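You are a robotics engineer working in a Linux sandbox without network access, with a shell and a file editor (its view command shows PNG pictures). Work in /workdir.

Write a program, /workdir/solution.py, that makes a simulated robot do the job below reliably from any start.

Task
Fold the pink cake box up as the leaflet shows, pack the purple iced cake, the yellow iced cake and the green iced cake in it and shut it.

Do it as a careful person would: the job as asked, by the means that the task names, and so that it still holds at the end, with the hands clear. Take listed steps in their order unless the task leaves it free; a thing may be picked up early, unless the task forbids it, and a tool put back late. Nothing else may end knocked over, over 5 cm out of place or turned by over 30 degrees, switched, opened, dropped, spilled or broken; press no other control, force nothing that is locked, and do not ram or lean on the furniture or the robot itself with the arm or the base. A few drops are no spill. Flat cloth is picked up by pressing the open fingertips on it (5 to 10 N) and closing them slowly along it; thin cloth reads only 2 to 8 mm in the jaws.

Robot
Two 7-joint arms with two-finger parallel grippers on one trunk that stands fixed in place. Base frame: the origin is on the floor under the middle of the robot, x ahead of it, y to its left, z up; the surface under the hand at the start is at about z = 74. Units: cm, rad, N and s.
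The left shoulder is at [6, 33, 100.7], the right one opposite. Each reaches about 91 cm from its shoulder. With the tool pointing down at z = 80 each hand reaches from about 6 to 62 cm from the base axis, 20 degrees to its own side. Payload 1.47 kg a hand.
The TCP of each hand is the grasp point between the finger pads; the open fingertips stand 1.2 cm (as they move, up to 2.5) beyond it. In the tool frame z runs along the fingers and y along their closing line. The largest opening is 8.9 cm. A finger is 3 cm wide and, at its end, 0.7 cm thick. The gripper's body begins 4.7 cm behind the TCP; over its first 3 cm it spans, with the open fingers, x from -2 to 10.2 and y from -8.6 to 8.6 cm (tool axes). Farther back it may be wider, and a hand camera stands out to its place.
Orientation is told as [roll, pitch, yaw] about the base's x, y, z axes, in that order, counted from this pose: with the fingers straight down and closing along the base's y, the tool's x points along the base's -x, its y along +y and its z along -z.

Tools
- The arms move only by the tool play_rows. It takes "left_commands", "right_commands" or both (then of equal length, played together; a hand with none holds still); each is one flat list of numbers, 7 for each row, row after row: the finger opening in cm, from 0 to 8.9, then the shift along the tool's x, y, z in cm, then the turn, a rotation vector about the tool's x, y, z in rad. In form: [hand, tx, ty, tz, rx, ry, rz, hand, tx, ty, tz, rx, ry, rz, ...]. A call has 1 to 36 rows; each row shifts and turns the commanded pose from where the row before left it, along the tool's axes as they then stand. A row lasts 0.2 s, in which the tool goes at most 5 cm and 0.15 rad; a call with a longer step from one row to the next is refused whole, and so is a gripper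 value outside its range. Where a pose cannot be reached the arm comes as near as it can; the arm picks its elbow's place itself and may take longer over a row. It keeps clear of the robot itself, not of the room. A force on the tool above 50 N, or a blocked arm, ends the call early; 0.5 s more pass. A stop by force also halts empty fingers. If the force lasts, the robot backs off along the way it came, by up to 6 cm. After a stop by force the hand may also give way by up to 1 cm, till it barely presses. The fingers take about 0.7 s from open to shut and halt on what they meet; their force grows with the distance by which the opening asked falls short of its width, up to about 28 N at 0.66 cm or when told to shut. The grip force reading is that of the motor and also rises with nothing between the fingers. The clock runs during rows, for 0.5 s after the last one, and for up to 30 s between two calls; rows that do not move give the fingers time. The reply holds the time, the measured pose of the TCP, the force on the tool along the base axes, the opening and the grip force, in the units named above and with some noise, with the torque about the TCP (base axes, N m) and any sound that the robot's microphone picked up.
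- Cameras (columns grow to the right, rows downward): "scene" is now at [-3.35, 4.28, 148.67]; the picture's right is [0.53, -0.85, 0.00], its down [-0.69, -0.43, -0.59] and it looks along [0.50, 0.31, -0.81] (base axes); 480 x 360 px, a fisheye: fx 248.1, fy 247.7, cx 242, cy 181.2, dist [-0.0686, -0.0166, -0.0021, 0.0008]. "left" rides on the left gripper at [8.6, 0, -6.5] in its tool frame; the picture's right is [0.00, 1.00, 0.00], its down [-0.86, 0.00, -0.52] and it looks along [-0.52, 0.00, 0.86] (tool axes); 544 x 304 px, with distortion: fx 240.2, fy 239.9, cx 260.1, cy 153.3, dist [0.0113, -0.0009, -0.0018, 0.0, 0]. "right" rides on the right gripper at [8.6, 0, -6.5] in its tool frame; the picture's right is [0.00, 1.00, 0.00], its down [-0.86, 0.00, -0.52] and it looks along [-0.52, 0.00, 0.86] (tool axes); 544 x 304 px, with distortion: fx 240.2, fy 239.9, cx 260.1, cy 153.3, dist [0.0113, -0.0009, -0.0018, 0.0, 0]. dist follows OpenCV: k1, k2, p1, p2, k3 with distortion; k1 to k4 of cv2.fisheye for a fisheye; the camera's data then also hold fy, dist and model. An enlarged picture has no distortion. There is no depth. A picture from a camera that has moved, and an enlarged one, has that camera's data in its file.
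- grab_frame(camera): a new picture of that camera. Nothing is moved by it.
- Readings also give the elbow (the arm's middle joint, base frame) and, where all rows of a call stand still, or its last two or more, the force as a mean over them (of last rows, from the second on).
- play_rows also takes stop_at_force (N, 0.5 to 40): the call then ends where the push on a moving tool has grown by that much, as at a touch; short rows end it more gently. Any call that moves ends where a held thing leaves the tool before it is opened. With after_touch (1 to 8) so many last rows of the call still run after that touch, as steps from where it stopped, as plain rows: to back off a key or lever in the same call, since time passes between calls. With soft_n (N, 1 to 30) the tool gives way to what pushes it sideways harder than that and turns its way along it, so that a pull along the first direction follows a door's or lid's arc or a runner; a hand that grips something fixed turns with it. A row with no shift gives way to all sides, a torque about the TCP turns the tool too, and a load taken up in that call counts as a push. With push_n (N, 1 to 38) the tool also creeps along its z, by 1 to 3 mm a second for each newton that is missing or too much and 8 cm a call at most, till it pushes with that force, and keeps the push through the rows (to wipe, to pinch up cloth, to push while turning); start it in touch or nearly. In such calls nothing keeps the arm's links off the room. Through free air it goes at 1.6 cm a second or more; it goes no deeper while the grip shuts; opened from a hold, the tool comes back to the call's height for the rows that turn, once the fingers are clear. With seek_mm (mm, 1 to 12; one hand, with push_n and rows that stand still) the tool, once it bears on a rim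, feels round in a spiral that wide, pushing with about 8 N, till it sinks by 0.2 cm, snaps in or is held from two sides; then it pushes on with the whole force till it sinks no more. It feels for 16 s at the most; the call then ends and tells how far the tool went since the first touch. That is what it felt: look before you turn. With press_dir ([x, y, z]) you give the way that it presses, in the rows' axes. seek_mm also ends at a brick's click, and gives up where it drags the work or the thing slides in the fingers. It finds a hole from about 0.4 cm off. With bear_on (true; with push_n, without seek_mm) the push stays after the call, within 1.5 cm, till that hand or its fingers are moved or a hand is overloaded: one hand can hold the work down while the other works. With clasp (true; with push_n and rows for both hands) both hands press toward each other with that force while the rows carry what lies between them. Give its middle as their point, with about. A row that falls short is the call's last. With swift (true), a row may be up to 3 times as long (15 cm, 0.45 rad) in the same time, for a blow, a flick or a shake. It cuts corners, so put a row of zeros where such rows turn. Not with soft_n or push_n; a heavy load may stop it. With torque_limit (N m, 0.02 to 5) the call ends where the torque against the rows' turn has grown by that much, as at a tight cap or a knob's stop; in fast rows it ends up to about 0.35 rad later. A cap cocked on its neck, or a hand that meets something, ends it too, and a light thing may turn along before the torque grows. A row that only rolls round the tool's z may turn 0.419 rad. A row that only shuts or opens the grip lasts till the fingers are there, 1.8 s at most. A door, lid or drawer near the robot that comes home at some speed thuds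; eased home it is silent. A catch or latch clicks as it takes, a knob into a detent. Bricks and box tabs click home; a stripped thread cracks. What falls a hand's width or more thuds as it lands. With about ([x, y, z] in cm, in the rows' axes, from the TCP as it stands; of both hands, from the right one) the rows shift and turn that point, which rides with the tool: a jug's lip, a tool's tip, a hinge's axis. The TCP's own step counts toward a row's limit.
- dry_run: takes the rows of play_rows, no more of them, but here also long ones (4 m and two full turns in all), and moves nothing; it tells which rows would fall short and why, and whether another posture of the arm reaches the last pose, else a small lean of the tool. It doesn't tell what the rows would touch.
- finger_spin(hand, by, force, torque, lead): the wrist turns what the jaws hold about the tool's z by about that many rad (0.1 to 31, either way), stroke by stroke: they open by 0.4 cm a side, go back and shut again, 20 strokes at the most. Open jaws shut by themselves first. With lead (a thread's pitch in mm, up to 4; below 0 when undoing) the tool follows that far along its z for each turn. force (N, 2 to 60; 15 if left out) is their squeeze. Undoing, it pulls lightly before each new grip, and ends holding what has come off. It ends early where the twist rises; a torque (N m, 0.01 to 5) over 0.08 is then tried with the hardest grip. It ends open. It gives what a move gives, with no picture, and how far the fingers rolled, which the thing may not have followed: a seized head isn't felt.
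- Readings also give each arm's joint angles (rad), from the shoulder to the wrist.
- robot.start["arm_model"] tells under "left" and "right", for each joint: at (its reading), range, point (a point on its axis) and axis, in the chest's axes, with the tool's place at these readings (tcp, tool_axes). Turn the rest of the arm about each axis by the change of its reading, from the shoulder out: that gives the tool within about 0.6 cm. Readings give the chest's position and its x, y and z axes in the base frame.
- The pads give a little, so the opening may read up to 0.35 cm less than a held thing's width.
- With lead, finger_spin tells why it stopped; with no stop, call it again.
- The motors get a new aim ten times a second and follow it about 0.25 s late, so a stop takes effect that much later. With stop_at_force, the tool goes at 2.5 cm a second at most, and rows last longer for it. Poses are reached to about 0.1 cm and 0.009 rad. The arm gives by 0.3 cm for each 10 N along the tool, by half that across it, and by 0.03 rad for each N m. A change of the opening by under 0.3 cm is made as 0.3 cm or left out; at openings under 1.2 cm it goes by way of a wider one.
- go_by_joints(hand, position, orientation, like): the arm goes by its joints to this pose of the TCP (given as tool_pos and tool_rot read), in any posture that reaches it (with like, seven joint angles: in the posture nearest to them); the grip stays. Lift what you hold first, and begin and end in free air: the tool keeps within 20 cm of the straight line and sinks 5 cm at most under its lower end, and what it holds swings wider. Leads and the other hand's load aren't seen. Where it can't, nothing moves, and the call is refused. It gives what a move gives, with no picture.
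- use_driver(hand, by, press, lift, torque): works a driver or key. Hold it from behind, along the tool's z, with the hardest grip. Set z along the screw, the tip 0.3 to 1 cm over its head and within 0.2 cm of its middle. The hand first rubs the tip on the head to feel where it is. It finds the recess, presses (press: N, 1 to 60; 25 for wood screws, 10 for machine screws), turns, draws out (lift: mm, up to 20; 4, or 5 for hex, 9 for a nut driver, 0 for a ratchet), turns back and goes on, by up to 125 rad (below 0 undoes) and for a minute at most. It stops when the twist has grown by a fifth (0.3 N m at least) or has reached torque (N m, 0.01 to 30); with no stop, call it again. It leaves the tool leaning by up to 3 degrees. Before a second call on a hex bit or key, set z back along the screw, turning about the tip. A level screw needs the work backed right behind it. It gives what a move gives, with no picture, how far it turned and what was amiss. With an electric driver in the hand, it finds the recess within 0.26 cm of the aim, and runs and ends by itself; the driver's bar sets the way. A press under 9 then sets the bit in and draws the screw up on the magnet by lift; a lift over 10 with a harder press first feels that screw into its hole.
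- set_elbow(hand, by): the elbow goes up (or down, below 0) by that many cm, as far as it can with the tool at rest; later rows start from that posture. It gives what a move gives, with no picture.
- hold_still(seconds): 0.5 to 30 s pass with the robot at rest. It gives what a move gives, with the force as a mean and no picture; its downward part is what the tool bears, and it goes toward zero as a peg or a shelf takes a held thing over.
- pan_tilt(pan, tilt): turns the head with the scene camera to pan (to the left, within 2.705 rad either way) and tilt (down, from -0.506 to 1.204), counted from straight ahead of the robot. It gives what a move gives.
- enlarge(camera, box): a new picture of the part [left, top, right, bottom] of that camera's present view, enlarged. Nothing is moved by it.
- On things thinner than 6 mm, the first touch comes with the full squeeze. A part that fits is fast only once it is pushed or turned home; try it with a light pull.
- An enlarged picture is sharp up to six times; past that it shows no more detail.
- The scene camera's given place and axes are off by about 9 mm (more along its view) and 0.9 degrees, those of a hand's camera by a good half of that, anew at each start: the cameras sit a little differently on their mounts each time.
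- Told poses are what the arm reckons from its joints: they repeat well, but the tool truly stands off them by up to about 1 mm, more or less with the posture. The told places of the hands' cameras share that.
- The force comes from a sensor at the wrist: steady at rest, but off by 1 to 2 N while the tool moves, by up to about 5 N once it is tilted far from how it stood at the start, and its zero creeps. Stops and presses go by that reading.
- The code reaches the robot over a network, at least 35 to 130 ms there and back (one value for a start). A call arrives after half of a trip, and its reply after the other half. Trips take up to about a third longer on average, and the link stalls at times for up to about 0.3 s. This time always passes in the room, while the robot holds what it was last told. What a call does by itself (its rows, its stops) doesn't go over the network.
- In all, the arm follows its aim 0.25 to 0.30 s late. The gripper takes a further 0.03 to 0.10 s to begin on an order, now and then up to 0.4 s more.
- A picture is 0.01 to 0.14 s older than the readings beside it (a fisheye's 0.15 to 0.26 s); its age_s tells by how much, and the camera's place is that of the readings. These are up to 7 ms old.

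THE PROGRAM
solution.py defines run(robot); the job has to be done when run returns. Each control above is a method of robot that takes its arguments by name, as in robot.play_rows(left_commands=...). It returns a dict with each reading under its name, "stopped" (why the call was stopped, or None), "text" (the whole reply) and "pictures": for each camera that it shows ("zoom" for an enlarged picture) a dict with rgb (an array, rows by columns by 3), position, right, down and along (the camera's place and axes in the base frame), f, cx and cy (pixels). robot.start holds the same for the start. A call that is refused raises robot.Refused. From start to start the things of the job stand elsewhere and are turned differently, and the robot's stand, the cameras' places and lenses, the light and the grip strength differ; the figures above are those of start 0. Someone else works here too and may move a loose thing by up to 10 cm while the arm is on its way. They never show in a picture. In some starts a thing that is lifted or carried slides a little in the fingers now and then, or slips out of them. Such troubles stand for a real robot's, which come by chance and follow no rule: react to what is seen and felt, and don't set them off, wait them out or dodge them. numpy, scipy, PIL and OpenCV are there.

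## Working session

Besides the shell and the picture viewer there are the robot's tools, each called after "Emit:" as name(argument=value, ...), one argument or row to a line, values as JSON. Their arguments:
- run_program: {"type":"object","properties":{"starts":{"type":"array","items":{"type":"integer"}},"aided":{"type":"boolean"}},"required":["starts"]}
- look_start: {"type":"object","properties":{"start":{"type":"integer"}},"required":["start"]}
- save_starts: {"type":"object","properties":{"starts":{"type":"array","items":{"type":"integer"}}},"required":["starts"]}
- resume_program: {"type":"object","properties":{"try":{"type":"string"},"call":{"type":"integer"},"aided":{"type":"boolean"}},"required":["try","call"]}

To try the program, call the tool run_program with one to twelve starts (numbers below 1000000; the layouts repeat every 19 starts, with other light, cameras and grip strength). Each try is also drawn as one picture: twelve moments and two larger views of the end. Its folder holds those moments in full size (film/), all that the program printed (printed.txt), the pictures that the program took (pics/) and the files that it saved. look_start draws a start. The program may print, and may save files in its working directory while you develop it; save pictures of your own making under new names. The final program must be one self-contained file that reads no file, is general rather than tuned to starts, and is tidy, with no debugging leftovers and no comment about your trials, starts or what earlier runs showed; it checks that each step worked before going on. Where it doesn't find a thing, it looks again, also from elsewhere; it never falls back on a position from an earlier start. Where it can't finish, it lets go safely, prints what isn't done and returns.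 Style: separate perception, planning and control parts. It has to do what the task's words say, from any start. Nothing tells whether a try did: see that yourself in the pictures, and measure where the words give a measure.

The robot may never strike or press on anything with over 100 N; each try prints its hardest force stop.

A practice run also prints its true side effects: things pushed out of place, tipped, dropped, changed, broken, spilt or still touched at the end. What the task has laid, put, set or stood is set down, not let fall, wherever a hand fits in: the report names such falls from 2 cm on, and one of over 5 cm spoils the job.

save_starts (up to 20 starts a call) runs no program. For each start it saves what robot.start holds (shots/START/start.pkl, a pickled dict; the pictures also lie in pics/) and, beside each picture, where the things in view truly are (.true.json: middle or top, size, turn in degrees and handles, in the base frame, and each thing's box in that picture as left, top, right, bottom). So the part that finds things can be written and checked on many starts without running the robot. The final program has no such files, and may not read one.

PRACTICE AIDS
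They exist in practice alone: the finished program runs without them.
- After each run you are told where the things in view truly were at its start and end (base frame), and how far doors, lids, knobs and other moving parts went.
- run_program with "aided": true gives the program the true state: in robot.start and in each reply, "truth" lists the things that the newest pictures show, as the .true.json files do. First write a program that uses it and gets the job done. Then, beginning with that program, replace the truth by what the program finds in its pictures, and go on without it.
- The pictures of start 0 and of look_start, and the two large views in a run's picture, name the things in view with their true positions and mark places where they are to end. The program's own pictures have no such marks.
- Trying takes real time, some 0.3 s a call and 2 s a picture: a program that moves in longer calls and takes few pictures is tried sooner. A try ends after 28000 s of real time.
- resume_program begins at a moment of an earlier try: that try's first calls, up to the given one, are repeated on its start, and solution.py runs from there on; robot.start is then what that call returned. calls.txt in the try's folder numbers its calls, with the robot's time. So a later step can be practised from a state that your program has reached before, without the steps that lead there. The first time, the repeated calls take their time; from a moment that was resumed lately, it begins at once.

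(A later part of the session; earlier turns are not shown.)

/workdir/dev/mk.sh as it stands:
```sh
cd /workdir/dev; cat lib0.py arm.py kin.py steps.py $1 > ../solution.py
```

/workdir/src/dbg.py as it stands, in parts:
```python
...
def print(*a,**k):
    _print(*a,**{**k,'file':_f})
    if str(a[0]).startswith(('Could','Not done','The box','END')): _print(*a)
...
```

View /tmp/a.png

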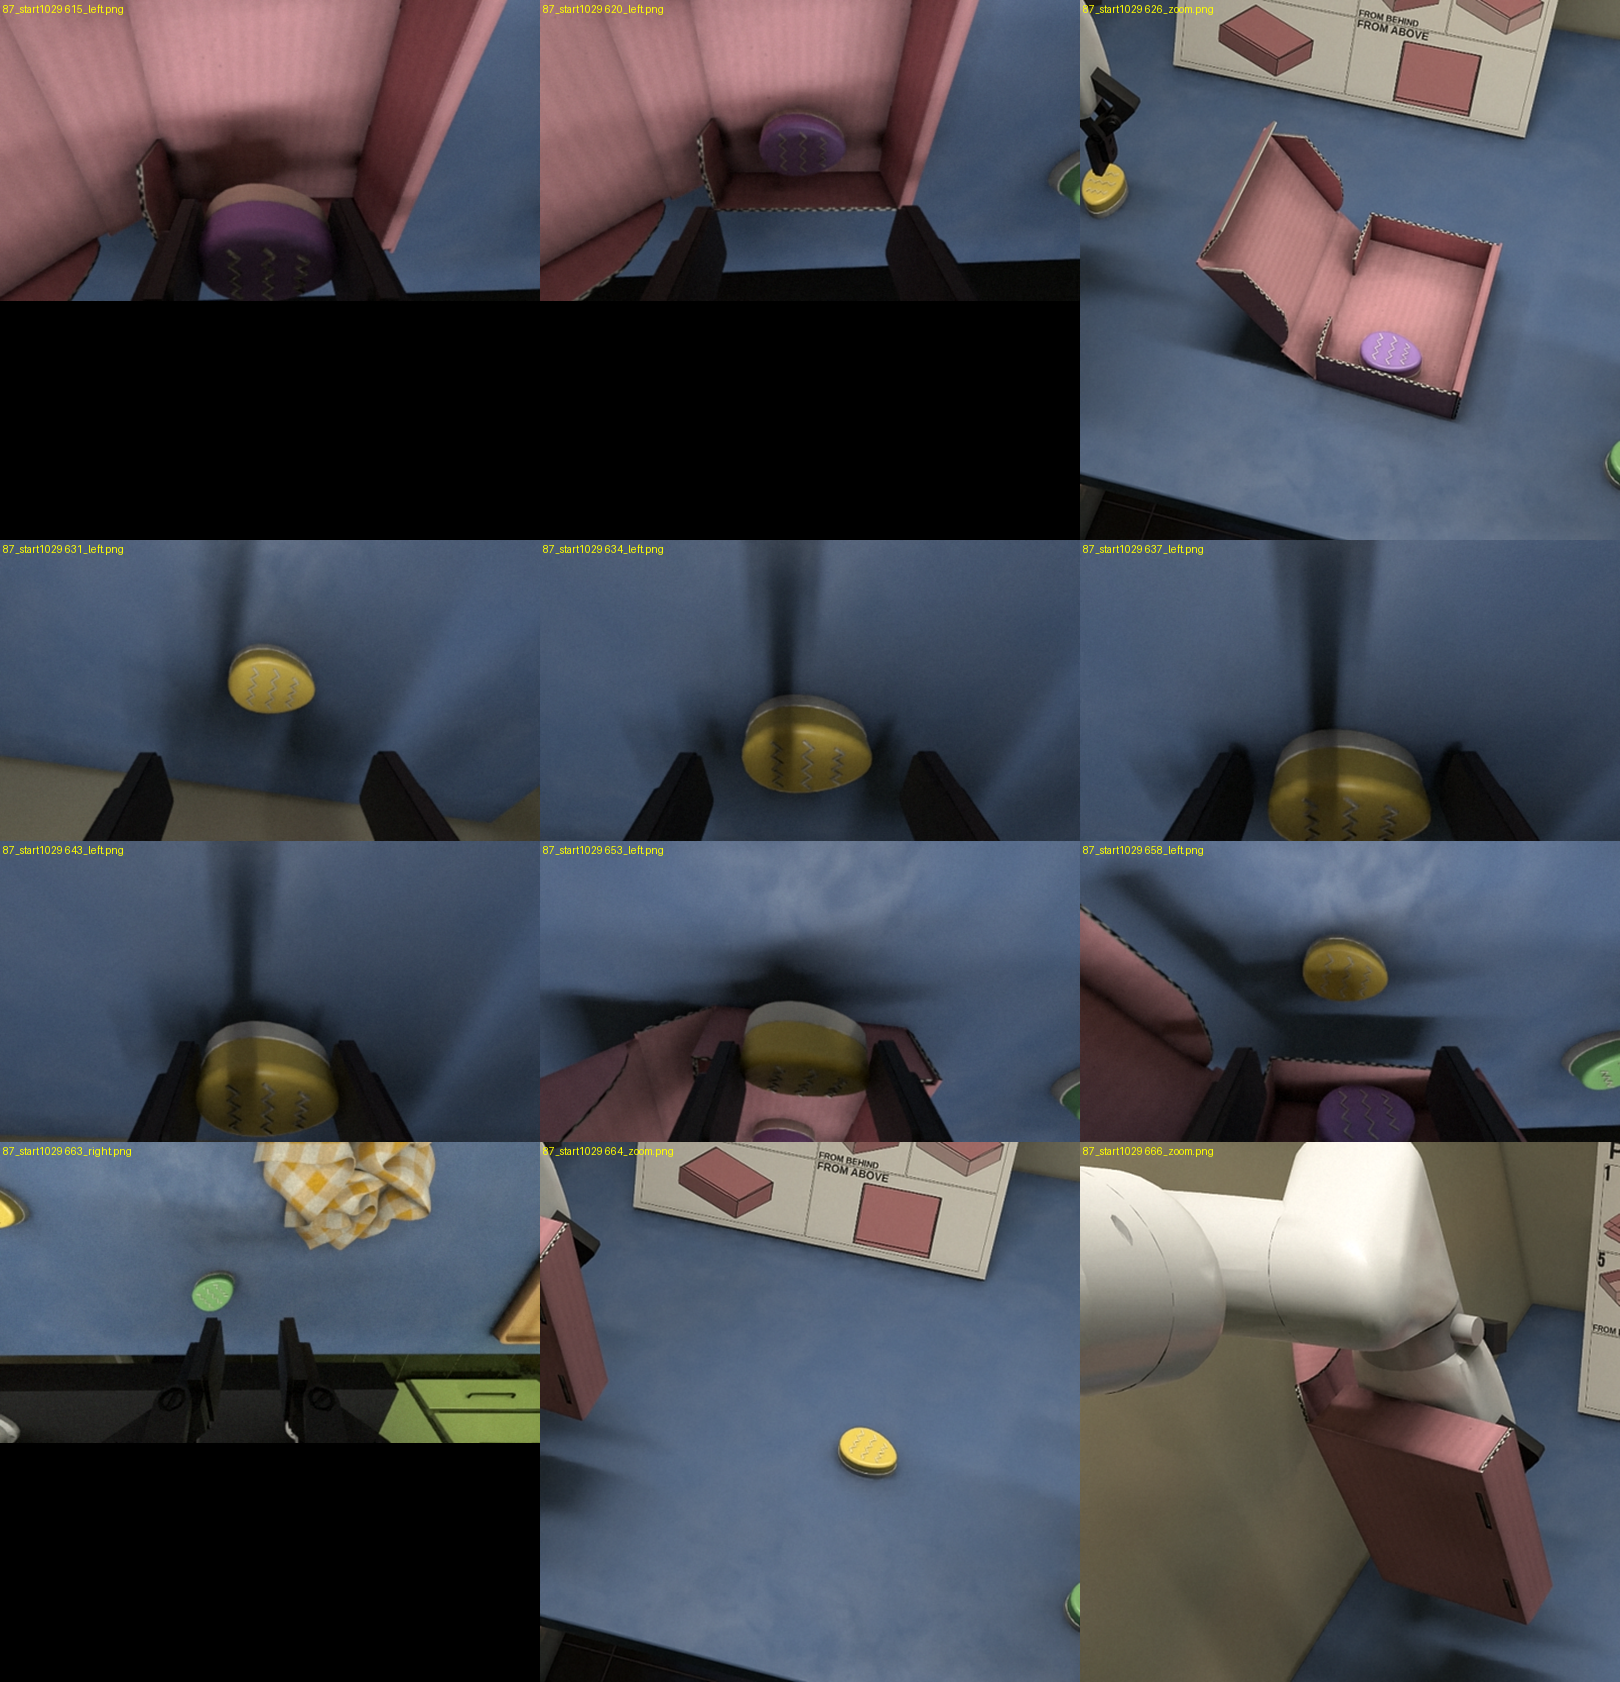

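```bash
cd /workdir; grep -n "OVER_WALL\|CARRY\|^WALL\|SLOTS" src/p*.py; sed -n '/^class Grasp/,/^def passing_height/p' src/p3.py; sed -n '/^def passing_height/,/^def [a-z_]*(/p' src/p3.py; sed -n '/^def route_to_slot/,/^$/p' src/p3.py
```

```text
src/p1.py:24:WALL = 4.3              # height of the walls
src/p3.py:193:SLOTS = [vec(x, 0.6, 2 * HALF) for x in (-4.95, 0, 4.95)]
src/p3.py:194:CARRY, OVER_WALL = 3.0, WALL + 0.9      # heights of a carried cake's foot
src/p3.py:232:        stretch = wrist(pose) + CARRY * UP - self.shoulder
src/p3.py:271:        approach = [(start[0], lane, start[2]), (15.5, lane, CARRY), (15.5, slot[1] + 3, CARRY),
src/p3.py:272:                    (12.5, slot[1], OVER_WALL)]
src/p3.py:274:        approach = [(start[0], -16, start[2]), (slot[0], -16, CARRY), (slot[0], -11.5, OVER_WALL)]
src/p3.py:275:    return vec(*approach, (*slot[:2], OVER_WALL))
src/p5.py:281:            hand.shift(0, 0, OVER_WALL if self.in_tray(cake) else CARRY, step=1.5)
src/p5.py:321:        hand, slot, cake = self.hand_for(colour), SLOTS[CAKES.index(colour)], self.cakes[colour]
src/p5.py:342:        for colour, slot in zip(CAKES, SLOTS):
class Grasp(namedtuple('Grasp', 'yaw lean lengthwise')):
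    """A way to hold a cake: by its ends or by its sides, with the hand leant away from its camera."""

    @property
    def shut(self):
        return 5.4 if self.lengthwise else 3.75

    @property
    def height(self):
        return max(0.6, 0.3 + 1.5 * abs(sin(self.lean)))

    @property
    def fits_tray(self):
        return self.lengthwise and not self.lean

    def at(self, foot):
        return Pose(foot + self.height * UP, stance(self.yaw, self.lean, self.yaw), self.shut + 2.6)


class Surroundings:
    """What a hand at a cake has to keep clear of, in the world: wall, leaflet, the other cakes and raised panels."""
    BODY = vec(*[(x, y * side, -7.2) for x, y in ((10.2, 1.6), (2, 8.6), (-2, 8.6)) for side in (-1, 1)], (-6, 0, -15))

    def __init__(self, table, shoulder, box, cakes):
        self.table, self.shoulder, self.cakes = table, shoulder, vec(*[cake.centre for cake in cakes])
        edges = np.vstack([np.vstack(np.linspace(face, np.roll(face, 1, 0), 12)) for face, _ in box.slabs().values()])
        heights = edges[:, 2] - box.frame.origin[2]
        self.low, self.high = edges[heights > 1], edges[heights > 6]

    def room(self, pose):
        def distance(parts, points):
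            return norm((parts[:, None] - points)[..., :2]).min(initial=np.inf)

        corners = vec(*[(x, y * (pose.gap / 2 + 0.8), 0) for x in (-1.5, 1.5) for y in (-1, 1)])
        fingers, body = pose.tip + corners @ pose.rot.T, pose.tip + self.BODY @ pose.rot.T
        stretch = wrist(pose) + CARRY * UP - self.shoulder
        crank = np.cross(pose.rot[:, 2], np.cross(stretch / norm(stretch) - 1.8 * UP, pose.rot[:, 2]))
        forearm = wrist(pose) - 7.6 * crank / norm(crank)
        return min(self.table.wall - body[:, 1].max(), self.table.wall - 10.5 - forearm[1],
                   self.table.far - body[:, 0].max(), REACH + 1 - norm(stretch), distance(fingers, self.cakes) - 3,
                   distance(fingers, self.low), distance(body, self.high) - 1.5)

    def grasp(self, cake):
        """Take the cake by its ends with an upright hand if there is room for that."""
        def merit(grasp):
            return (min(self.room(grasp.at(cake.centre)), 1.5) + 0.7 * grasp.lengthwise - abs(grasp.lean) / 40
                    - abs(grasp.yaw + 180) / 1000)

        forearm = heading(*(cake.centre - self.shoulder)[:2])
        bearings = [wrap(cake.yaw + 90 * quarter) for quarter in range(4)]
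        return max((Grasp(bearing - 180, lean, bool(quarter % 2)) for quarter, bearing in enumerate(bearings)
                    for lean in (0, -12, 12, 24, 36) if abs(wrap(bearing - forearm)) < 150), key=merit)

    def allows(self, grasp, cake):
        """Whether there is room for that grasp, or at least about as much as for the best one."""
        return self.room(grasp.at(cake.centre)) > min(1, self.room(self.grasp(cake).at(cake.centre)) - 0.3)

    def parking_spot(self, cake, grasp, frames):
        """The nearest free spot on this hand's side of the box, from which the cake can go straight to the tray."""
        spots = self.table.free_spots(6)
        spots = spots[out_of_the_way(spots, frames, 1.5) & (frames[-1].to_local(spots)[:, 1] * self.shoulder[1] > 0)]
        for spot in spots[np.argsort(norm(spots - cake.centre))]:
            if norm(spot - self.cakes).min() > 8 and self.room(grasp.at(spot)) > 1:
                later = self.grasp(cake._replace(centre=spot))
                if later.fits_tray and self.room(later.at(spot)) > 1.7:
                    return spot
        raise Trouble('there is no free spot for a cake')


def route_to_slot(start, slot, side):
    """Way points of a cake's foot (box frame): low over the table, round the raised lid, then over the wall.
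    The hand has room to turn at the second one."""
    if side == LEFT:
        lane = np.clip(start[1], 30, 35)
        approach = [(start[0], lane, start[2]), (15.5, lane, CARRY), (15.5, slot[1] + 3, CARRY),
                    (12.5, slot[1], OVER_WALL)]
    else:
        approach = [(start[0], -16, start[2]), (slot[0], -16, CARRY), (slot[0], -11.5, OVER_WALL)]
    return vec(*approach, (*slot[:2], OVER_WALL))


# ------------------------------------------------------------------------------------ folding strokes

# One hand holds the box down while the other folds: which hand, where, how it stands and how it pulls.
Hold = namedtuple('Hold', 'side spot rot pull')
FLOOR_FAR = Hold(LEFT, vec(2, 0, 0), stance(-180, 45, 60), vec(5, 0))
FLOOR_NEAR = Hold(RIGHT, vec(-1, 0, 0), stance(-30, 45, -120), vec(-5, 0))
FLOOR_BACK = Hold(LEFT, vec(0, 2.5, 0), stance(-180, 38, 90), vec(0, 0))
LID_FAR = Hold(RIGHT, vec(2, 17.5, 0), stance(-180, 45, -80), vec(5, 0))
LID_NEAR = Hold(RIGHT, vec(-2, 17.5, 0), stance(-180, 45, -100), vec(-5, 0))
LID_BACK = Hold(RIGHT, vec(0, 12.5, 0), stance(-180, 42, -90), vec(0, -4))


def holding_force(spot, shoulder):
    """How hard a hand presses on a spot of the world: less at full stretch, where the arm sags under the load."""
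    return 30 * min(1, (72 / norm((spot - shoulder)[:2])) ** 2)


# A crease keeps half of its bend, and a little more if it is held there for some seconds. The flap is left
# short of square, so that it bears on the inner wall and keeps the lid shut.
Fold = namedtuple('Fold', 'hold yaw bend dwell least')
FOLDS = {
    'near side': Fold(FLOOR_FAR, -270, 151, 8, 84),
    'far side': Fold(FLOOR_NEAR, -90, 148, 8, 84),
    'far back ear': Fold(FLOOR_NEAR, -90, 150, 8, 70),
    'near back ear': Fold(FLOOR_NEAR, -90, 150, 8, 70),
    'far front ear': Fold(FLOOR_BACK, -270, 153, 8, 70),
    'near front ear': Fold(FLOOR_BACK, -270, 153, 8, 70),
    'near wing': Fold(LID_FAR, -90, 153, 8, 84),
    'far wing': Fold(LID_NEAR, -90, 153, 8, 84),
    'flap': Fold(LID_BACK, -180, 120, 0.5, 50),
}


class Lever:
    """Poses in which the pad of the outer finger works on a panel that turns about a level hinge."""
    GAP = 3.0

    def __init__(self, name, yaw, length=None):
        panel = PANELS[name]
        self.hinge, self.outward, self.ground = panel.hinge, panel.outward, 0.2
        self.length = length or ((panel.outline - panel.hinge) @ panel.outward).max()
        self.rot = stance(yaw, 10, heading(*panel.outward[:2]))
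        self.pad = self.rot[:, 1] * np.sign(self.rot[:, 1] @ self.outward) * self.GAP / 2

    def at(self, out, up):
        return Pose(self.hinge + out * self.outward + up * UP - self.pad, self.rot, self.GAP)

    def place(self, pose):
        point = pose.tip + self.pad - self.hinge
        return vec(point @ self.outward, point[2])

    def under_edge(self, angle, depth=0.9, shortening=0):
        out, up = (self.length - shortening) * ray(angle)
        return self.at(out + 0.18 * depth, max(up - depth, self.ground))

    def on_face(self, angle):
        return self.at(*((self.length - 0.9) * ray(angle) + 0.15 * ray(angle - 90) + (0, HALF)))


def ear_pose(name, yaw, angle, gap=0, up=0):
    """The shut fingers against the outer face of an ear that stands at that angle. They rise a little on the way,
    so that the ear's end does not catch on the floor."""
    mirror = np.sign(PANELS[name].hinge)
    along, face = mirror * level(90 + angle), mirror * level(angle)
    lean, upright = np.interp(angle, (45, 90), (8, 0)), stance(yaw)
    finger = 1.5 * abs(face @ upright[:, 0]) + (1.15 + 0.016 * lean) * abs(face @ upright[:, 1])
    tip = mirror * (HALF_WIDTH, 6.4, 0) + 3.4 * along + (HALF + gap + finger) * face + (0.8 + up - 0.018 * lean) * UP
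    return Pose(tip, stance(yaw, lean, 90 - 90 * mirror[0]), 0)


# The front wall is rolled in the plane x = 0; points are (y, z) from its foot.

def jaws(outer, inner):
    """The pose that puts the two fingertips at these points."""
    y, z = (outer + inner) / 2
    return Pose(vec(0, y - HALF_DEPTH, z), stance(-180, heading(*(inner - outer)), -90), norm(inner - outer))


def on_inner_wall(wall, roll, distance, lean=0):
    """Where the inner fingertip bears on the inner wall, rolled that far from a front wall at that angle."""
    chain = WALL * ray(180 - wall) + 0.65 * ray(180 - wall - min(0.8 * roll, 88)) + distance * ray(180 - wall - roll)
    return chain + (0, HALF) + (HALF + 0.65 * max(0, sin(wall + roll + lean))) * ray(270 - wall - roll)


def one_finger(point, lean):
    return jaws(point - 4.4 * ray(lean), point)


def pushing_over():
    """The inner fingertip stands the front wall up and tips the inner wall over the ears."""
    stages = [(wall, wall / 8, 58) for wall in (45, 60, 75, 90)] + [(91, 35, 58), (91, 60, 52), (91, 85, 40),
                                                                    (90, 110, 25)]
    return [one_finger(vec(-11, 12), 55), one_finger(vec(-11, 5.2), 58),
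            *[one_finger(on_inner_wall(wall, roll, 2.9, lean), lean) for wall, roll, lean in stages]]


def regaining_wall():
    """The outer pad stands up a wall that was rolled and has sprung back."""
    outer = [vec(-4.5, 9), vec(-4.5, 1), vec(-2.4, 1.2), vec(-1.2, 1.9), vec(-0.5, 2.4), vec(-HALF, 2.6)]
    return [jaws(point, point + 7.2 * ray(25)) for point in outer] + [straddle(89, 110, 2.6, 3.2)]


def straddle(wall, roll, height, distance):
    return jaws(vec(0, HALF) + height * ray(180 - wall) + HALF * ray(270 - wall), on_inner_wall(wall, roll, distance))


def squeeze(gap, height):
    return jaws(vec(-HALF, height), vec(gap - HALF, height))


# The lid is worked in the same plane; points are (y, z) in the box frame.

def on_lid(wall, lid, distance, off=HALF):
    return vec(HALF_DEPTH, HALF) + WALL * ray(wall) + distance * ray(wall + lid) + off * ray(wall + lid - 90)


def lifting_flap(angle):
    """The jaws hold the flap and have raised the lid's end to that angle."""
    lean = 0.42 * angle
    return Pose(vec(0, *(on_lid(0.8 * angle, 0.27 * angle, LID, 0) + 1.47 * ray(90 + lean))), stance(-180, lean, -90))


def pushing_lid(wall, lid, distance=10.4):
    """The shut fingers behind the lid: as a ramp under its end at first, then with their tip on its face."""
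    lean = np.interp(wall + lid, (15, 60), (28, 45))
    if wall + lid + lean < 90:
        tip = on_lid(wall, lid, LID + HALF) - 0.9 * ray(180 - lean) - (LID + HALF - distance) * ray(90 - lean)
    else:
        tip = on_lid(wall, lid, distance) + 0.65 * ray(-lean) * np.sign(sin(wall + lid + lean))
    return Pose(vec(0, *tip), stance(-180, lean, 90), 0)


def swinging_lid(bent):
    """The stroke that stands the back wall up and then takes the lid to 60 degrees. A lid that has been bent
    before gives way sooner than the wall does, so it is pushed near its hinge and drawn forward."""
    if bent:
        stages = [(45, 25, 3.2), (65, 35, 2), (90, 45, 1.5), (90, 52, 2), (90, 58, 3), (90, 60, 6.7)]
    else:
        stages = [(38, 5), *[(wall, wall / 8) for wall in range(45, 91, 5)],
                  *[(90, lid, np.interp(lid, (15, 60), (10.4, 6.7))) for lid in range(15, 61, 5)]]
    return [pushing_lid(*stage) for stage in stages]


def guiding_flap(lid, flap, distance, gap=0):
    """The shut fingers bend the flap in, with the back wall upright and the lid at that angle."""
    angle = 90 + lid + flap
    point = on_lid(90, lid, LID, 0) + distance * ray(angle) + (HALF + gap) * ray(angle - 90)
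    return Pose(vec(0, *(point - 0.65 * ray(55))), stance(-180, 55, -90), 0)
def passing_height(box, start, end):
    """How high a fingertip has to go between two points (box frame): over a raised lid that is near its way."""
    corners = box.frame.to_local(np.concatenate([slab[0] for slab in box.slabs().values()]))
    near = norm((np.linspace(start, end, 12)[:, None] - corners)[..., :2]).min(0) < 11
    top = corners[near, 2].max(initial=0)
    return top + 6 if top > 10 else 0


def view_pose(target, bearing, height, shoulder):
def route_to_slot(start, slot, side):
    """Way points of a cake's foot (box frame): low over the table, round the raised lid, then over the wall.
    The hand has room to turn at the second one."""
    if side == LEFT:
        lane = np.clip(start[1], 30, 35)
        approach = [(start[0], lane, start[2]), (15.5, lane, CARRY), (15.5, slot[1] + 3, CARRY),
                    (12.5, slot[1], OVER_WALL)]
    else:
        approach = [(start[0], -16, start[2]), (slot[0], -16, CARRY), (slot[0], -11.5, OVER_WALL)]
    return vec(*approach, (*slot[:2], OVER_WALL))
```

```bash
cd /workdir; sed -n 1,150p src/p5.py; cat src/mk.sh
```

```text
# ======================================================================================================
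# The job
# ======================================================================================================

class Job:
    ATTEMPTS = 6

    def __init__(self, robot):
        self.box = Box(Frame(*AHEAD))
        self.rig = Rig(robot, self.box)
        self.left, self.right = self.rig.hands[LEFT], self.rig.hands[RIGHT]
        self.table = self.goal = self.hold = None
        self.cakes = {}

    def steps(self):
        def folds(*names):
            return [(f'fold the {name}', self.fold, name) for name in names]

        return [('find the blank and the cakes', self.survey),
                ('slide the blank into place', self.place_blank),
                *folds('near side', 'far side', 'far back ear', 'near back ear', 'far front ear', 'near front ear'),
                ('raise the front wall', self.raise_front_wall),
                ('roll the inner wall over the ears', self.roll_inner_wall),
                *folds('near wing', 'far wing', 'flap'),
                ('raise the back wall', self.raise_back_wall),
                *[(f'pack the {colour} cake', self.pack, colour) for colour in CAKES],
                ('check the packing', self.check_packing),
                ('shut the lid', self.shut_lid)]

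    def run(self):
        steps = self.steps()
        while steps and self.persist(*steps[0]):
            steps.pop(0)
        print('Not done: ' + ', '.join(step[0] for step in steps) if steps else 'The box is folded, packed and shut.')

    def persist(self, title, action, *arguments):
        for _ in range(self.ATTEMPTS):
            try:
                action(*arguments)
                return True
            except Trouble as trouble:
                print(f'Could not {title}: {trouble}')
                self.stand_clear()
        return False

    # -------------------------------------------------------------------------------- hands at rest

    def other(self, hand):
        return self.left if hand is self.right else self.right

    def rest(self, hand):
        x, y, z = self.box.frame.to_world(MIDDLE)
        y = min(y + 25, self.rig.wall - 12) if hand is self.left else y - 33
        hand.jump(self.rig.local(vec(np.clip(x - 3, 36, 46), y, z + 18), stance(-180)))

    def pin(self, hold):
        """Have the box held down in that way; returns the free hand."""
        holder = self.rig.hands[hold.side]
        if self.hold is not hold:
            self.unpin()
            self.rest(self.other(holder))
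            holder.jump(Pose(hold.spot + 12 * UP, hold.rot, 0))
            self.locate(self.left, self.right)
            self.hold = hold
            holder.hold_down(hold)
        return self.other(holder)

    def unpin(self):
        if self.hold:
            holder = self.rig.hands[self.hold.side]
            self.rest(self.other(holder))
            self.hold = None
            holder.let_up()

    def stand_clear(self):
        """After trouble: let go of everything and draw both hands back."""
        first = self.other(self.rig.hands[self.hold.side]) if self.hold else self.left
        self.hold = None
        for hand in (first, self.other(first)):
            with suppress(Trouble):
                hand.withdraw()

    # ------------------------------------------------------------------------------------- looking

    def close_up(self):
        return self.rig.zoom(np.concatenate([slab[0] for slab in self.box.slabs().values()]))

    def locate(self, *hands):
        """Bring the box's frame up to date, from the head camera and these hands' cameras."""
        def fits(reaches):
            for _ in range(3):
                before = self.box.frame
                share, length = fit_box(self.box, pictures, reaches=reaches)
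                if self.box.frame.distance(before) < 0.4:
                    break
            return share > (0.4 if self.box.frame.distance(known) < 0.6 else 0.6) and length > 25

        pictures, known = [hand.look() for hand in hands] + [self.close_up()], self.box.frame
        if not fits((1.2, 0.5, 0.3)):
            self.box.frame, _ = search_box(self.rig.look(SCENE), self.box)
            pictures[-1] = self.close_up()
            if not fits((2.5, 1.2, 0.5, 0.3)):
                self.box.frame = known
                raise Trouble('the box is not where it was, and is not to be seen')
        return pictures

    def measure(self, name, pictures, lowest, highest):
        angle = measure_crease(self.box, pictures, name, lowest, highest)
        self.box.set_angle(name, angle)
        return angle

    def views(self, hand, *spots):
        """A picture for each (shift in y from the blank's middle, bearing of the camera)."""
        pictures = []
        for shift, bearing in spots:
            target = self.box.frame.to_world(MIDDLE) + (0, shift, 0)
            hand.jump(self.rig.local(*view_pose(target, bearing, 25, hand.arm.shoulder)))
            pictures.append(hand.look())
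        return pictures

    def calibrate(self, pictures):
        for picture in pictures:
            learn_cast(picture, self.box)
        share, length = fit_box(self.box, pictures, True, (3.5, 2, 1, 0.5, 0.3))
        if share < 0.75 or length < 150:
            raise Trouble('the pictures of the blank do not agree')

    def see_cake(self, colour, pictures, near, reach):
        """Note where the cake is; ovals that lie in front of the box's panels are print."""
        found = []
        for picture in pictures:
            for cake in find_cakes(picture, colour, near, reach):
                pixel = picture.project(cake.centre + ICING_HIGH * UP)[None, None]
                if self.in_tray(cake):
                    found += find_cakes(picture, colour, cake.centre, 6, ICING_IN_TRAY) or [cake]
                elif not covered(silhouette(picture, self.box), pixel).any():
                    found.append(cake)
        if found:
            self.cakes[colour] = min(found, key=lambda cake: cake.misfit)
        return bool(found)

    def in_tray(self, cake):
        return bool(np.all(np.abs(self.box.frame.to_local(cake.centre)[:2]) < (HALF_WIDTH - 1.5, HALF_DEPTH - 1.5)))

    def search_cake(self, colour, pictures=()):
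        """Look for a cake all over the table: with the head camera first, then with the hands' cameras."""
        middle = self.box.frame.to_world(MIDDLE)
        if self.see_cake(colour, [*pictures, self.rig.look(SCENE)], middle, 48):
#!/bin/bash
# mk.sh            -> final ; mk.sh dbg 'PYCODE' ; mk.sh resume 'RUN RUN..' STEP 'PYCODE'
cd /workdir/src; cat p1.py p2.py p3.py p4.py p5.py > ../solution.py
if [ "$1" = dbg ]; then cat dbg.py >> ../solution.py; echo "$2" >> ../solution.py; fi
if [ "$1" = resume ]; then cat dbg.py >> ../solution.py
 for r in $2; do echo "STATES.append('$(cat ../runs/$r/state$3.txt)'); FIRST=$3" >> ../solution.py; echo $r $(grep "^STEP $3 " ../runs/$r/dbg.txt); done; echo "$4" >> ../solution.py; fi
python3 -m pyflakes ../solution.py 2>/dev/null | head; python3 -c "exec(open('/workdir/solution.py').read())"; wc -l ../solution.py
```

```bash
cd /workdir; cat src/dbg.py
```

```text
# ---- DEBUG (not part of the final program)
import pickle, base64, zlib, time, traceback, sys
_print=print; _t=open('trace.txt','w',buffering=1) if __name__!='__main__' else None; _f=open('dbg.txt','w',buffering=1) if __name__!='__main__' else None
def print(*a,**k):
    _print(*a,**{**k,'file':_f})
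    if str(a[0]).startswith(('Could','Not done','The box','END')): _print(*a)
np.set_printoptions(precision=2, suppress=True, linewidth=200)
TN={'near side':'left side','far side':'right side','near front ear':'left front ear','far front ear':'right front ear','near back ear':'left back ear','far back ear':'right back ear','near wing':'left lid wing','far wing':'right lid wing','flap':'lid flap'}
AB={'right side':'RS','left side':'LS','right front ear':'RFE','left front ear':'LFE','right back ear':'RBE','left back ear':'LBE','front wall':'FW','wall top':'WT','inner wall':'IW','back wall':'BW','lid':'LID','left lid wing':'LW','right lid wing':'RW','lid flap':'FL'}
G={'n':0,'truth':{},'job':None,'fit':None,'log':[]}
def T(): return f"[{G['n']} {G['job'].rig.readings['time']:.0f}s]"
def angs(only=None): return ' '.join(f"{v}={G['truth'][k]['now']:.0f}" for k,v in AB.items() if k in G['truth'] and (not only or v in only.split()) and abs(G['truth'][k]['now'])>0.5)
def boxerr(f):
    t=G['truth'].get('pink cake box')
    return f"at {f.origin} {f.yaw:.1f}"+(f" err {f.origin[:2]-t['centre'][:2]} {wrap(f.yaw-t['yaw']):.1f}" if t else '')
_call=Rig.call
def call(self,control,**a):
    G['n']+=1; r=_call(self,control,**a)
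    for t in r.get('truth') or []: G['truth'][t['name'].replace('pink cake box ','')]=t
    for ln in r.get('text','').split('\n'):
        if 'heard' in ln: print('   ',T(),ln)
    if r.get('stopped') and 'as much as was asked' not in r['stopped']: print('    STOP',T(),r['stopped'])
    for h in (LEFT,RIGHT):
        if h+'_contact_force' in r and norm(r[h+'_contact_force'])>40: print('    FORCE',T(),h,r[h+'_contact_force'])
    if control=='play_rows':
        for h in (LEFT,RIGHT):
            if h+'_commands' in a:
                H=self.hands[h]; m=H.pose(True); _print(T(),h[0],len(a[h+'_commands'])//7,m.tip,'d',m.tip-H.pose().tip,'g',round(m.gap,2),H.read('gripper_force'),'F',H.force(),'|',angs(TRACE),'|',np.array(H.read('joint angles')),H.read('elbow'),file=_t)
    if control in('play_rows','go_by_joints') and r['left_elbow'][1]>self.wall-13 and ('left_commands' in a or a.get('hand')==LEFT): print('    ELBOW',T(),control[0],len(a.get('left_commands',[]))//7,r['left_elbow'],round(self.wall),np.array(r['left_joint angles']))
    if control=='go_by_joints':
        e=np.abs(np.array(r[a['hand']+'_joint angles'])-a['like']).max()
        if e>0.5: print('    posture',T(),np.array(a['like']),r[a['hand']+'_joint angles'])
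    return r
Rig.call=call
_ua=Hand.update_aim
def ua(self,lost):
    a=self.aim; _ua(self,lost)
    if not lost and self.aim is not a: print('    SHORT',T(),self.side,self.aim[0]-a[0],round(Rotation.from_matrix(a[1].T@self.aim[1]).magnitude(),3),self.read('joint angles'))
Hand.update_aim=ua
def record(kind,box,pictures,**k):
    if KEEP: G['log'].append(dict(kind=kind,n=G['n'],frame=(*box.frame.origin,box.frame.yaw),angles=dict(box.angles),loose=set(box.loose),truth=dict(G['truth']),
        pics=[(p.camera.name,p.camera.cast.copy(),p.camera.error.copy(),{**p.data,'rgb':cv2.imencode('.png',np.asarray(p.data['rgb']))[1]}) for p in pictures],**k))
_fit=fit_box
def fit_box(box,pictures,calibrate=False,reaches=(1.2,0.5,0.3)):
    record('fit',box,pictures,calibrate=calibrate,reaches=reaches)
    r=_fit(box,pictures,calibrate,reaches); print('    fit',T(),''.join(p.camera.name[0] for p in pictures),f'{r[0]:.2f}/{r[1]}',boxerr(box.frame))
    if calibrate: print('      ',*[f"{c.name[0]} {np.degrees(c.error[:3])} {c.error[3:]} {c.cast}" for c in G['job'].rig.cameras.values()])
    return r
_mc=measure_crease
def measure_crease(box,pictures,name,lo,hi):
    record('crease',box,pictures,name=name,lo=lo,hi=hi)
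    a=_mc(box,pictures,name,lo,hi); t=G['truth'].get(TN.get(name,name)); print('    crease',name,a,'true',t and t['now']); return a
measure_crease=measure_crease
_sc=Job.see_cake
def sc(self,colour,pictures,near,reach):
    record('cake',self.box,pictures if reach<20 or colour=='purple' else [],colour=colour,near=near,reach=reach)
    r=_sc(self,colour,pictures,near,reach); c=self.cakes.get(colour); t=G['truth'].get(colour+' iced cake')
    if not r or reach<20 or (t and norm(c.centre[:2]-t['centre'][:2])>1): print('    cake',T(),colour,len(pictures),*((c.centre[:2],round(c.yaw),round(c.misfit,2)) if r else ('NONE',)),*(('err',c.centre[:2]-t['centre'][:2],round(wrap(c.yaw-t['yaw'],-90,180)),t['tilt']) if r and t else (t and t['centre'],)))
    return r
Job.see_cake=sc
_is=shows_cake
def shows_cake(picture,colour,point):
    record('share',G['job'].box,[picture],colour=colour,point=point)
    r=_is(picture,colour,point); t=G['truth'].get(colour+' iced cake'); print('    share',T(),colour,int(r),*((t['centre']-point,t['yaw'],t['tilt']) if t else ()),[G['job'].rig.readings[h+'_gripper_force'] for h in (LEFT,RIGHT)]); return r
_mt=Job.map_table
def mt(self,pictures):
    record('table',self.box,pictures); _mt(self,pictures); t=self.table; print('    table',vec(t.front,t.far,t.right,t.left))
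Job.map_table=mt
_hd=Hand.hold_down
def hd(self,*a,**k): _hd(self,*a,**k); print('    hold',T(),self.force(),self.strain)
Hand.hold_down=hd
_touch=Hand.touch
def touch(self,*a,**k):
    r=_touch(self,*a,**k)
    if VERBOSE: print('    touch',T(),self.side[0],self.pose(True).tip,self.force()-r)
    return r
Hand.touch=touch
def state(job):
    r=job.rig
    return base64.b64encode(zlib.compress(pickle.dumps(dict(n=G['n'],start={k:START[k] for k in('arm_model','chest position','chest axes')},frame=(*job.box.frame.origin,job.box.frame.yaw),angles=job.box.angles,loose=job.box.loose,
        cams={k:vars(c) for k,c in r.cameras.items()},wall=r.wall,hands={k:(h.aim,h.gap,h.strain) for k,h in r.hands.items()},readings={k:v for k,v in r.readings.items() if k not in('pictures','truth','arm_model')},
        cakes={k:tuple(c) for k,c in job.cakes.items()},goal=job.goal and tuple(job.goal.origin),hold=[k for k,v in globals().items() if v is job.hold and v is not None],
        table=job.table and {**vars(job.table),'grid':job.table.grid[::4,::4].astype('f4'),'room':job.table.room[::4,::4].round(1).astype('f2')},overview=r.overview and {**r.overview.data,'rgb':None})))).decode()
def restore(robot,s):
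    s=pickle.loads(zlib.decompress(base64.b64decode(s))); robot.start={**s['readings'],**s['start']}; job=Job(robot); r=job.rig; G['n']=s['n']
    job.box.frame=Frame(*s['frame']); job.box.angles=s['angles']; job.box.loose=s['loose']; r.wall=s['wall']
    for k,c in s['cams'].items(): vars(r.cameras[k]).update(c)
    for k,h in s['hands'].items(): r.hands[k].aim,r.hands[k].gap,r.hands[k].strain=h
    job.cakes={k:Cake(*c) for k,c in s['cakes'].items()}; job.goal=s['goal'] and Frame(*s['goal']); job.hold=globals()[s['hold'][0]] if s['hold'] else None
    if s['table']:
        job.table=Table.__new__(Table); vars(job.table).update(s['table'])
        for k in('grid','room'): setattr(job.table,k,getattr(job.table,k).astype(float).repeat(4,0).repeat(4,1))
    if s['overview']: r.overview=Picture({**s['overview'],'rgb':np.zeros((360,480,3),'u1')},r.cameras[SCENE])
    return job
def run(robot):
    global START
    STATE=STATES and min(STATES,key=lambda s:abs(pickle.loads(zlib.decompress(base64.b64decode(s)))['readings']['time']-robot.start['time']))
    job=restore(robot,STATE) if STATE else Job(robot); START=robot.start; G['job']=job; t0=time.time()
    steps=job.steps(); persist=job.persist; Job.ATTEMPTS=TRIES
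    def p(title,*a):
        i=[s[0] for s in steps].index(title); open(f'state{i}.txt','w').write(state(job))
        print(f'STEP {i}',T(),title,f'real {time.time()-t0:.0f} cpu {time.process_time():.0f}'); r=persist(title,*a); print('   =',angs()); return r
    job.persist=p; job.steps=lambda: steps[FIRST:LAST]
    try: (EXTRA(job) if EXTRA else job.run())
    except Exception: traceback.print_exc(file=sys.stdout); traceback.print_exc(file=_f)
    print('END',T(),f'real {time.time()-t0:.0f}')
    if KEEP: pickle.dump(G['log'],open('log.pkl','wb'))
STATES=[]; TRACE=None; FIRST=0; LAST=None; KEEP=True; VERBOSE=True; TRIES=Job.ATTEMPTS; EXTRA=None
_rr=Job.reach_round
def rr(self,colour,hand,grasp):
    S=self.surroundings(colour,hand); c=self.cakes[colour]
    print('    GRASP',T(),colour,round(grasp.yaw+180),grasp.lean,grasp.lengthwise,'room',round(S.room(grasp.at(c.centre)),1),'towall',round(self.table.wall-c.centre[1],1))
    r=_rr(self,colour,hand,grasp); q=np.array(hand.read('joint angles'))
    print('    DOWN',T(),r,hand.force(),q,'fore',round(self.table.wall-hand.arm.forward(q)[2][2:,1].max(),1)); return r
Job.reach_round=rr
```

```bash
cd /workdir; sed -n '/^def find_cakes/,/^class Table/p' src/p2.py; grep -n "ICING\|^CAKE\|^Cake" src/p1.py src/p2.py | head -20; cat runs/087_start1029/pics/643_left.json runs/087_start1029/pics/653_left.json
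```

```text
def find_cakes(picture, colour, near, reach, heights=(ICING_LOW, ICING_HIGH)):
    """The ovals of that icing within reach of a point on the table that stand free on table or card."""
    cell = 0.1 if reach < 20 else 0.2
    grid = plan_view(near + np.mean(heights) * UP, reach, reach, cell)
    rgb = picture.colours_at(grid)
    ground = is_table(rgb) | (is_card(rgb) & (tint(rgb)[..., 1] > -0.15))
    bearings = np.arange(0, 360, 10)
    normals = np.stack([cos(bearings), sin(bearings)], 1)
    waves = np.column_stack([normals, cos(2 * bearings), sin(2 * bearings), np.ones(len(bearings))])
    found = []
    for contour in cv2.findContours(icing_mask(rgb, colour), cv2.RETR_EXTERNAL, cv2.CHAIN_APPROX_NONE)[0]:
        if not 11 < cv2.contourArea(contour) * cell ** 2 < 34:
            continue
        edge = grid[contour[:, 0, 1], contour[:, 0, 0]]
        sight = edge.mean(0) - picture.eye
        smear = sight[:2] / sight[2] * np.ptp(heights) / 2
        support = (edge[:, :2] @ normals.T).max(0) - np.abs(normals @ smear)
        x, y, c, s, radius = shape = np.linalg.lstsq(waves, support, rcond=None)[0]
        misfit = np.std(support - waves @ shape) + abs(radius - 2.5) + abs(np.hypot(c, s) - 0.4)
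        ring = np.abs(norm(grid[..., :2] - (x, y)) - 4.8) < 0.5
        if misfit < 0.85 and ground[ring].mean() > 0.45:
            found.append(Cake(vec(x, y, near[2]), heading(c, s) / 2, misfit))
    return found


def shows_cake(picture, colour, foot):
    """Whether that icing is seen where a cake standing at the point has it. The side counts as well as the top,
    which is glossy and may mirror the room."""
    rim = [foot + 1.9 * level(bearing) + z * UP for bearing in range(0, 360, 30) for z in (1.5, ICING_HIGH)]
    outline = np.zeros(picture.rgb.shape[:2], np.uint8)
    fill(outline, picture.project(vec(*rim)), 255)
    return np.sum(icing_mask(picture.colours(), colour) * outline) > 0.25 * np.sum(outline)


# ---------------------------------------------------------------------------------------- the table

class Table:
src/p1.py:22:CAKES = ('purple', 'yellow', 'green')
src/p2.py:7:ICING = {'purple': ((0.09, 0.12), (0.5, 0.7)), 'yellow': ((-0.06, -1.6), (0.32, -0.38)),
src/p2.py:9:ICING_LOW, ICING_HIGH = 1.1, 2.3
src/p2.py:10:ICING_IN_TRAY = (2.0, 2.57)     # there the cake stands on the card, which tints the side of its icing
src/p2.py:13:Cake = namedtuple('Cake', 'centre yaw misfit')
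src/p2.py:291:    shade, (lowest, highest) = tint(rgb), ICING[colour]
src/p2.py:299:def find_cakes(picture, colour, near, reach, heights=(ICING_LOW, ICING_HIGH)):
src/p2.py:327:    rim = [foot + 1.9 * level(bearing) + z * UP for bearing in range(0, 360, 30) for z in (1.5, ICING_HIGH)]
{"position": [54.81, 32.19, 86.05], "right": [-0.9981, -0.0609, -0.0037], "down": [-0.0539, 0.8528, 0.5195], "along": [-0.0284, 0.5188, -0.8545], "f": 240.2, "cx": 260.1, "cy": 153.3, "fy": 239.9, "dist": [0.0113, -0.0009, -0.0018, 0.0, 0], "model": "radial", "age_s": 0.04}{"position": [55.65, 6.7, 88.28], "right": [-0.0539, -0.9986, 0.001], "down": [-0.8537, 0.0466, 0.5186], "along": [-0.5179, 0.0271, -0.8551], "f": 240.2, "cx": 260.1, "cy": 153.3, "fy": 239.9, "dist": [0.0113, -0.0009, -0.0018, 0.0, 0], "model": "radial", "age_s": 0.025}
```

```bash
cd /workdir
cat > solution.py <<'E'
def run(robot):
    def show(r):
        print(r.get('time'), r.get('stopped'), r.get('left_tool_pos'), r.get('left_tool_rot'), r.get('left_grip_width'), r.get('left_gripper_force'), r.get('left_contact_force'))
        for t in r.get('truth') or []:
            if t['name'] in ('pink cake box','yellow iced cake','purple iced cake','pink cake box right side'): print('   ', t)
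    print(robot.start.get('text'))
    show(robot.start)
    show(robot.grab_frame(camera='left'))
    show(robot.grab_frame(camera='scene'))
    show(robot.enlarge(camera='scene', box=[120,80,320,230]))
    show(robot.hold_still(seconds=0.5))
E
```

```text
(no output)
```

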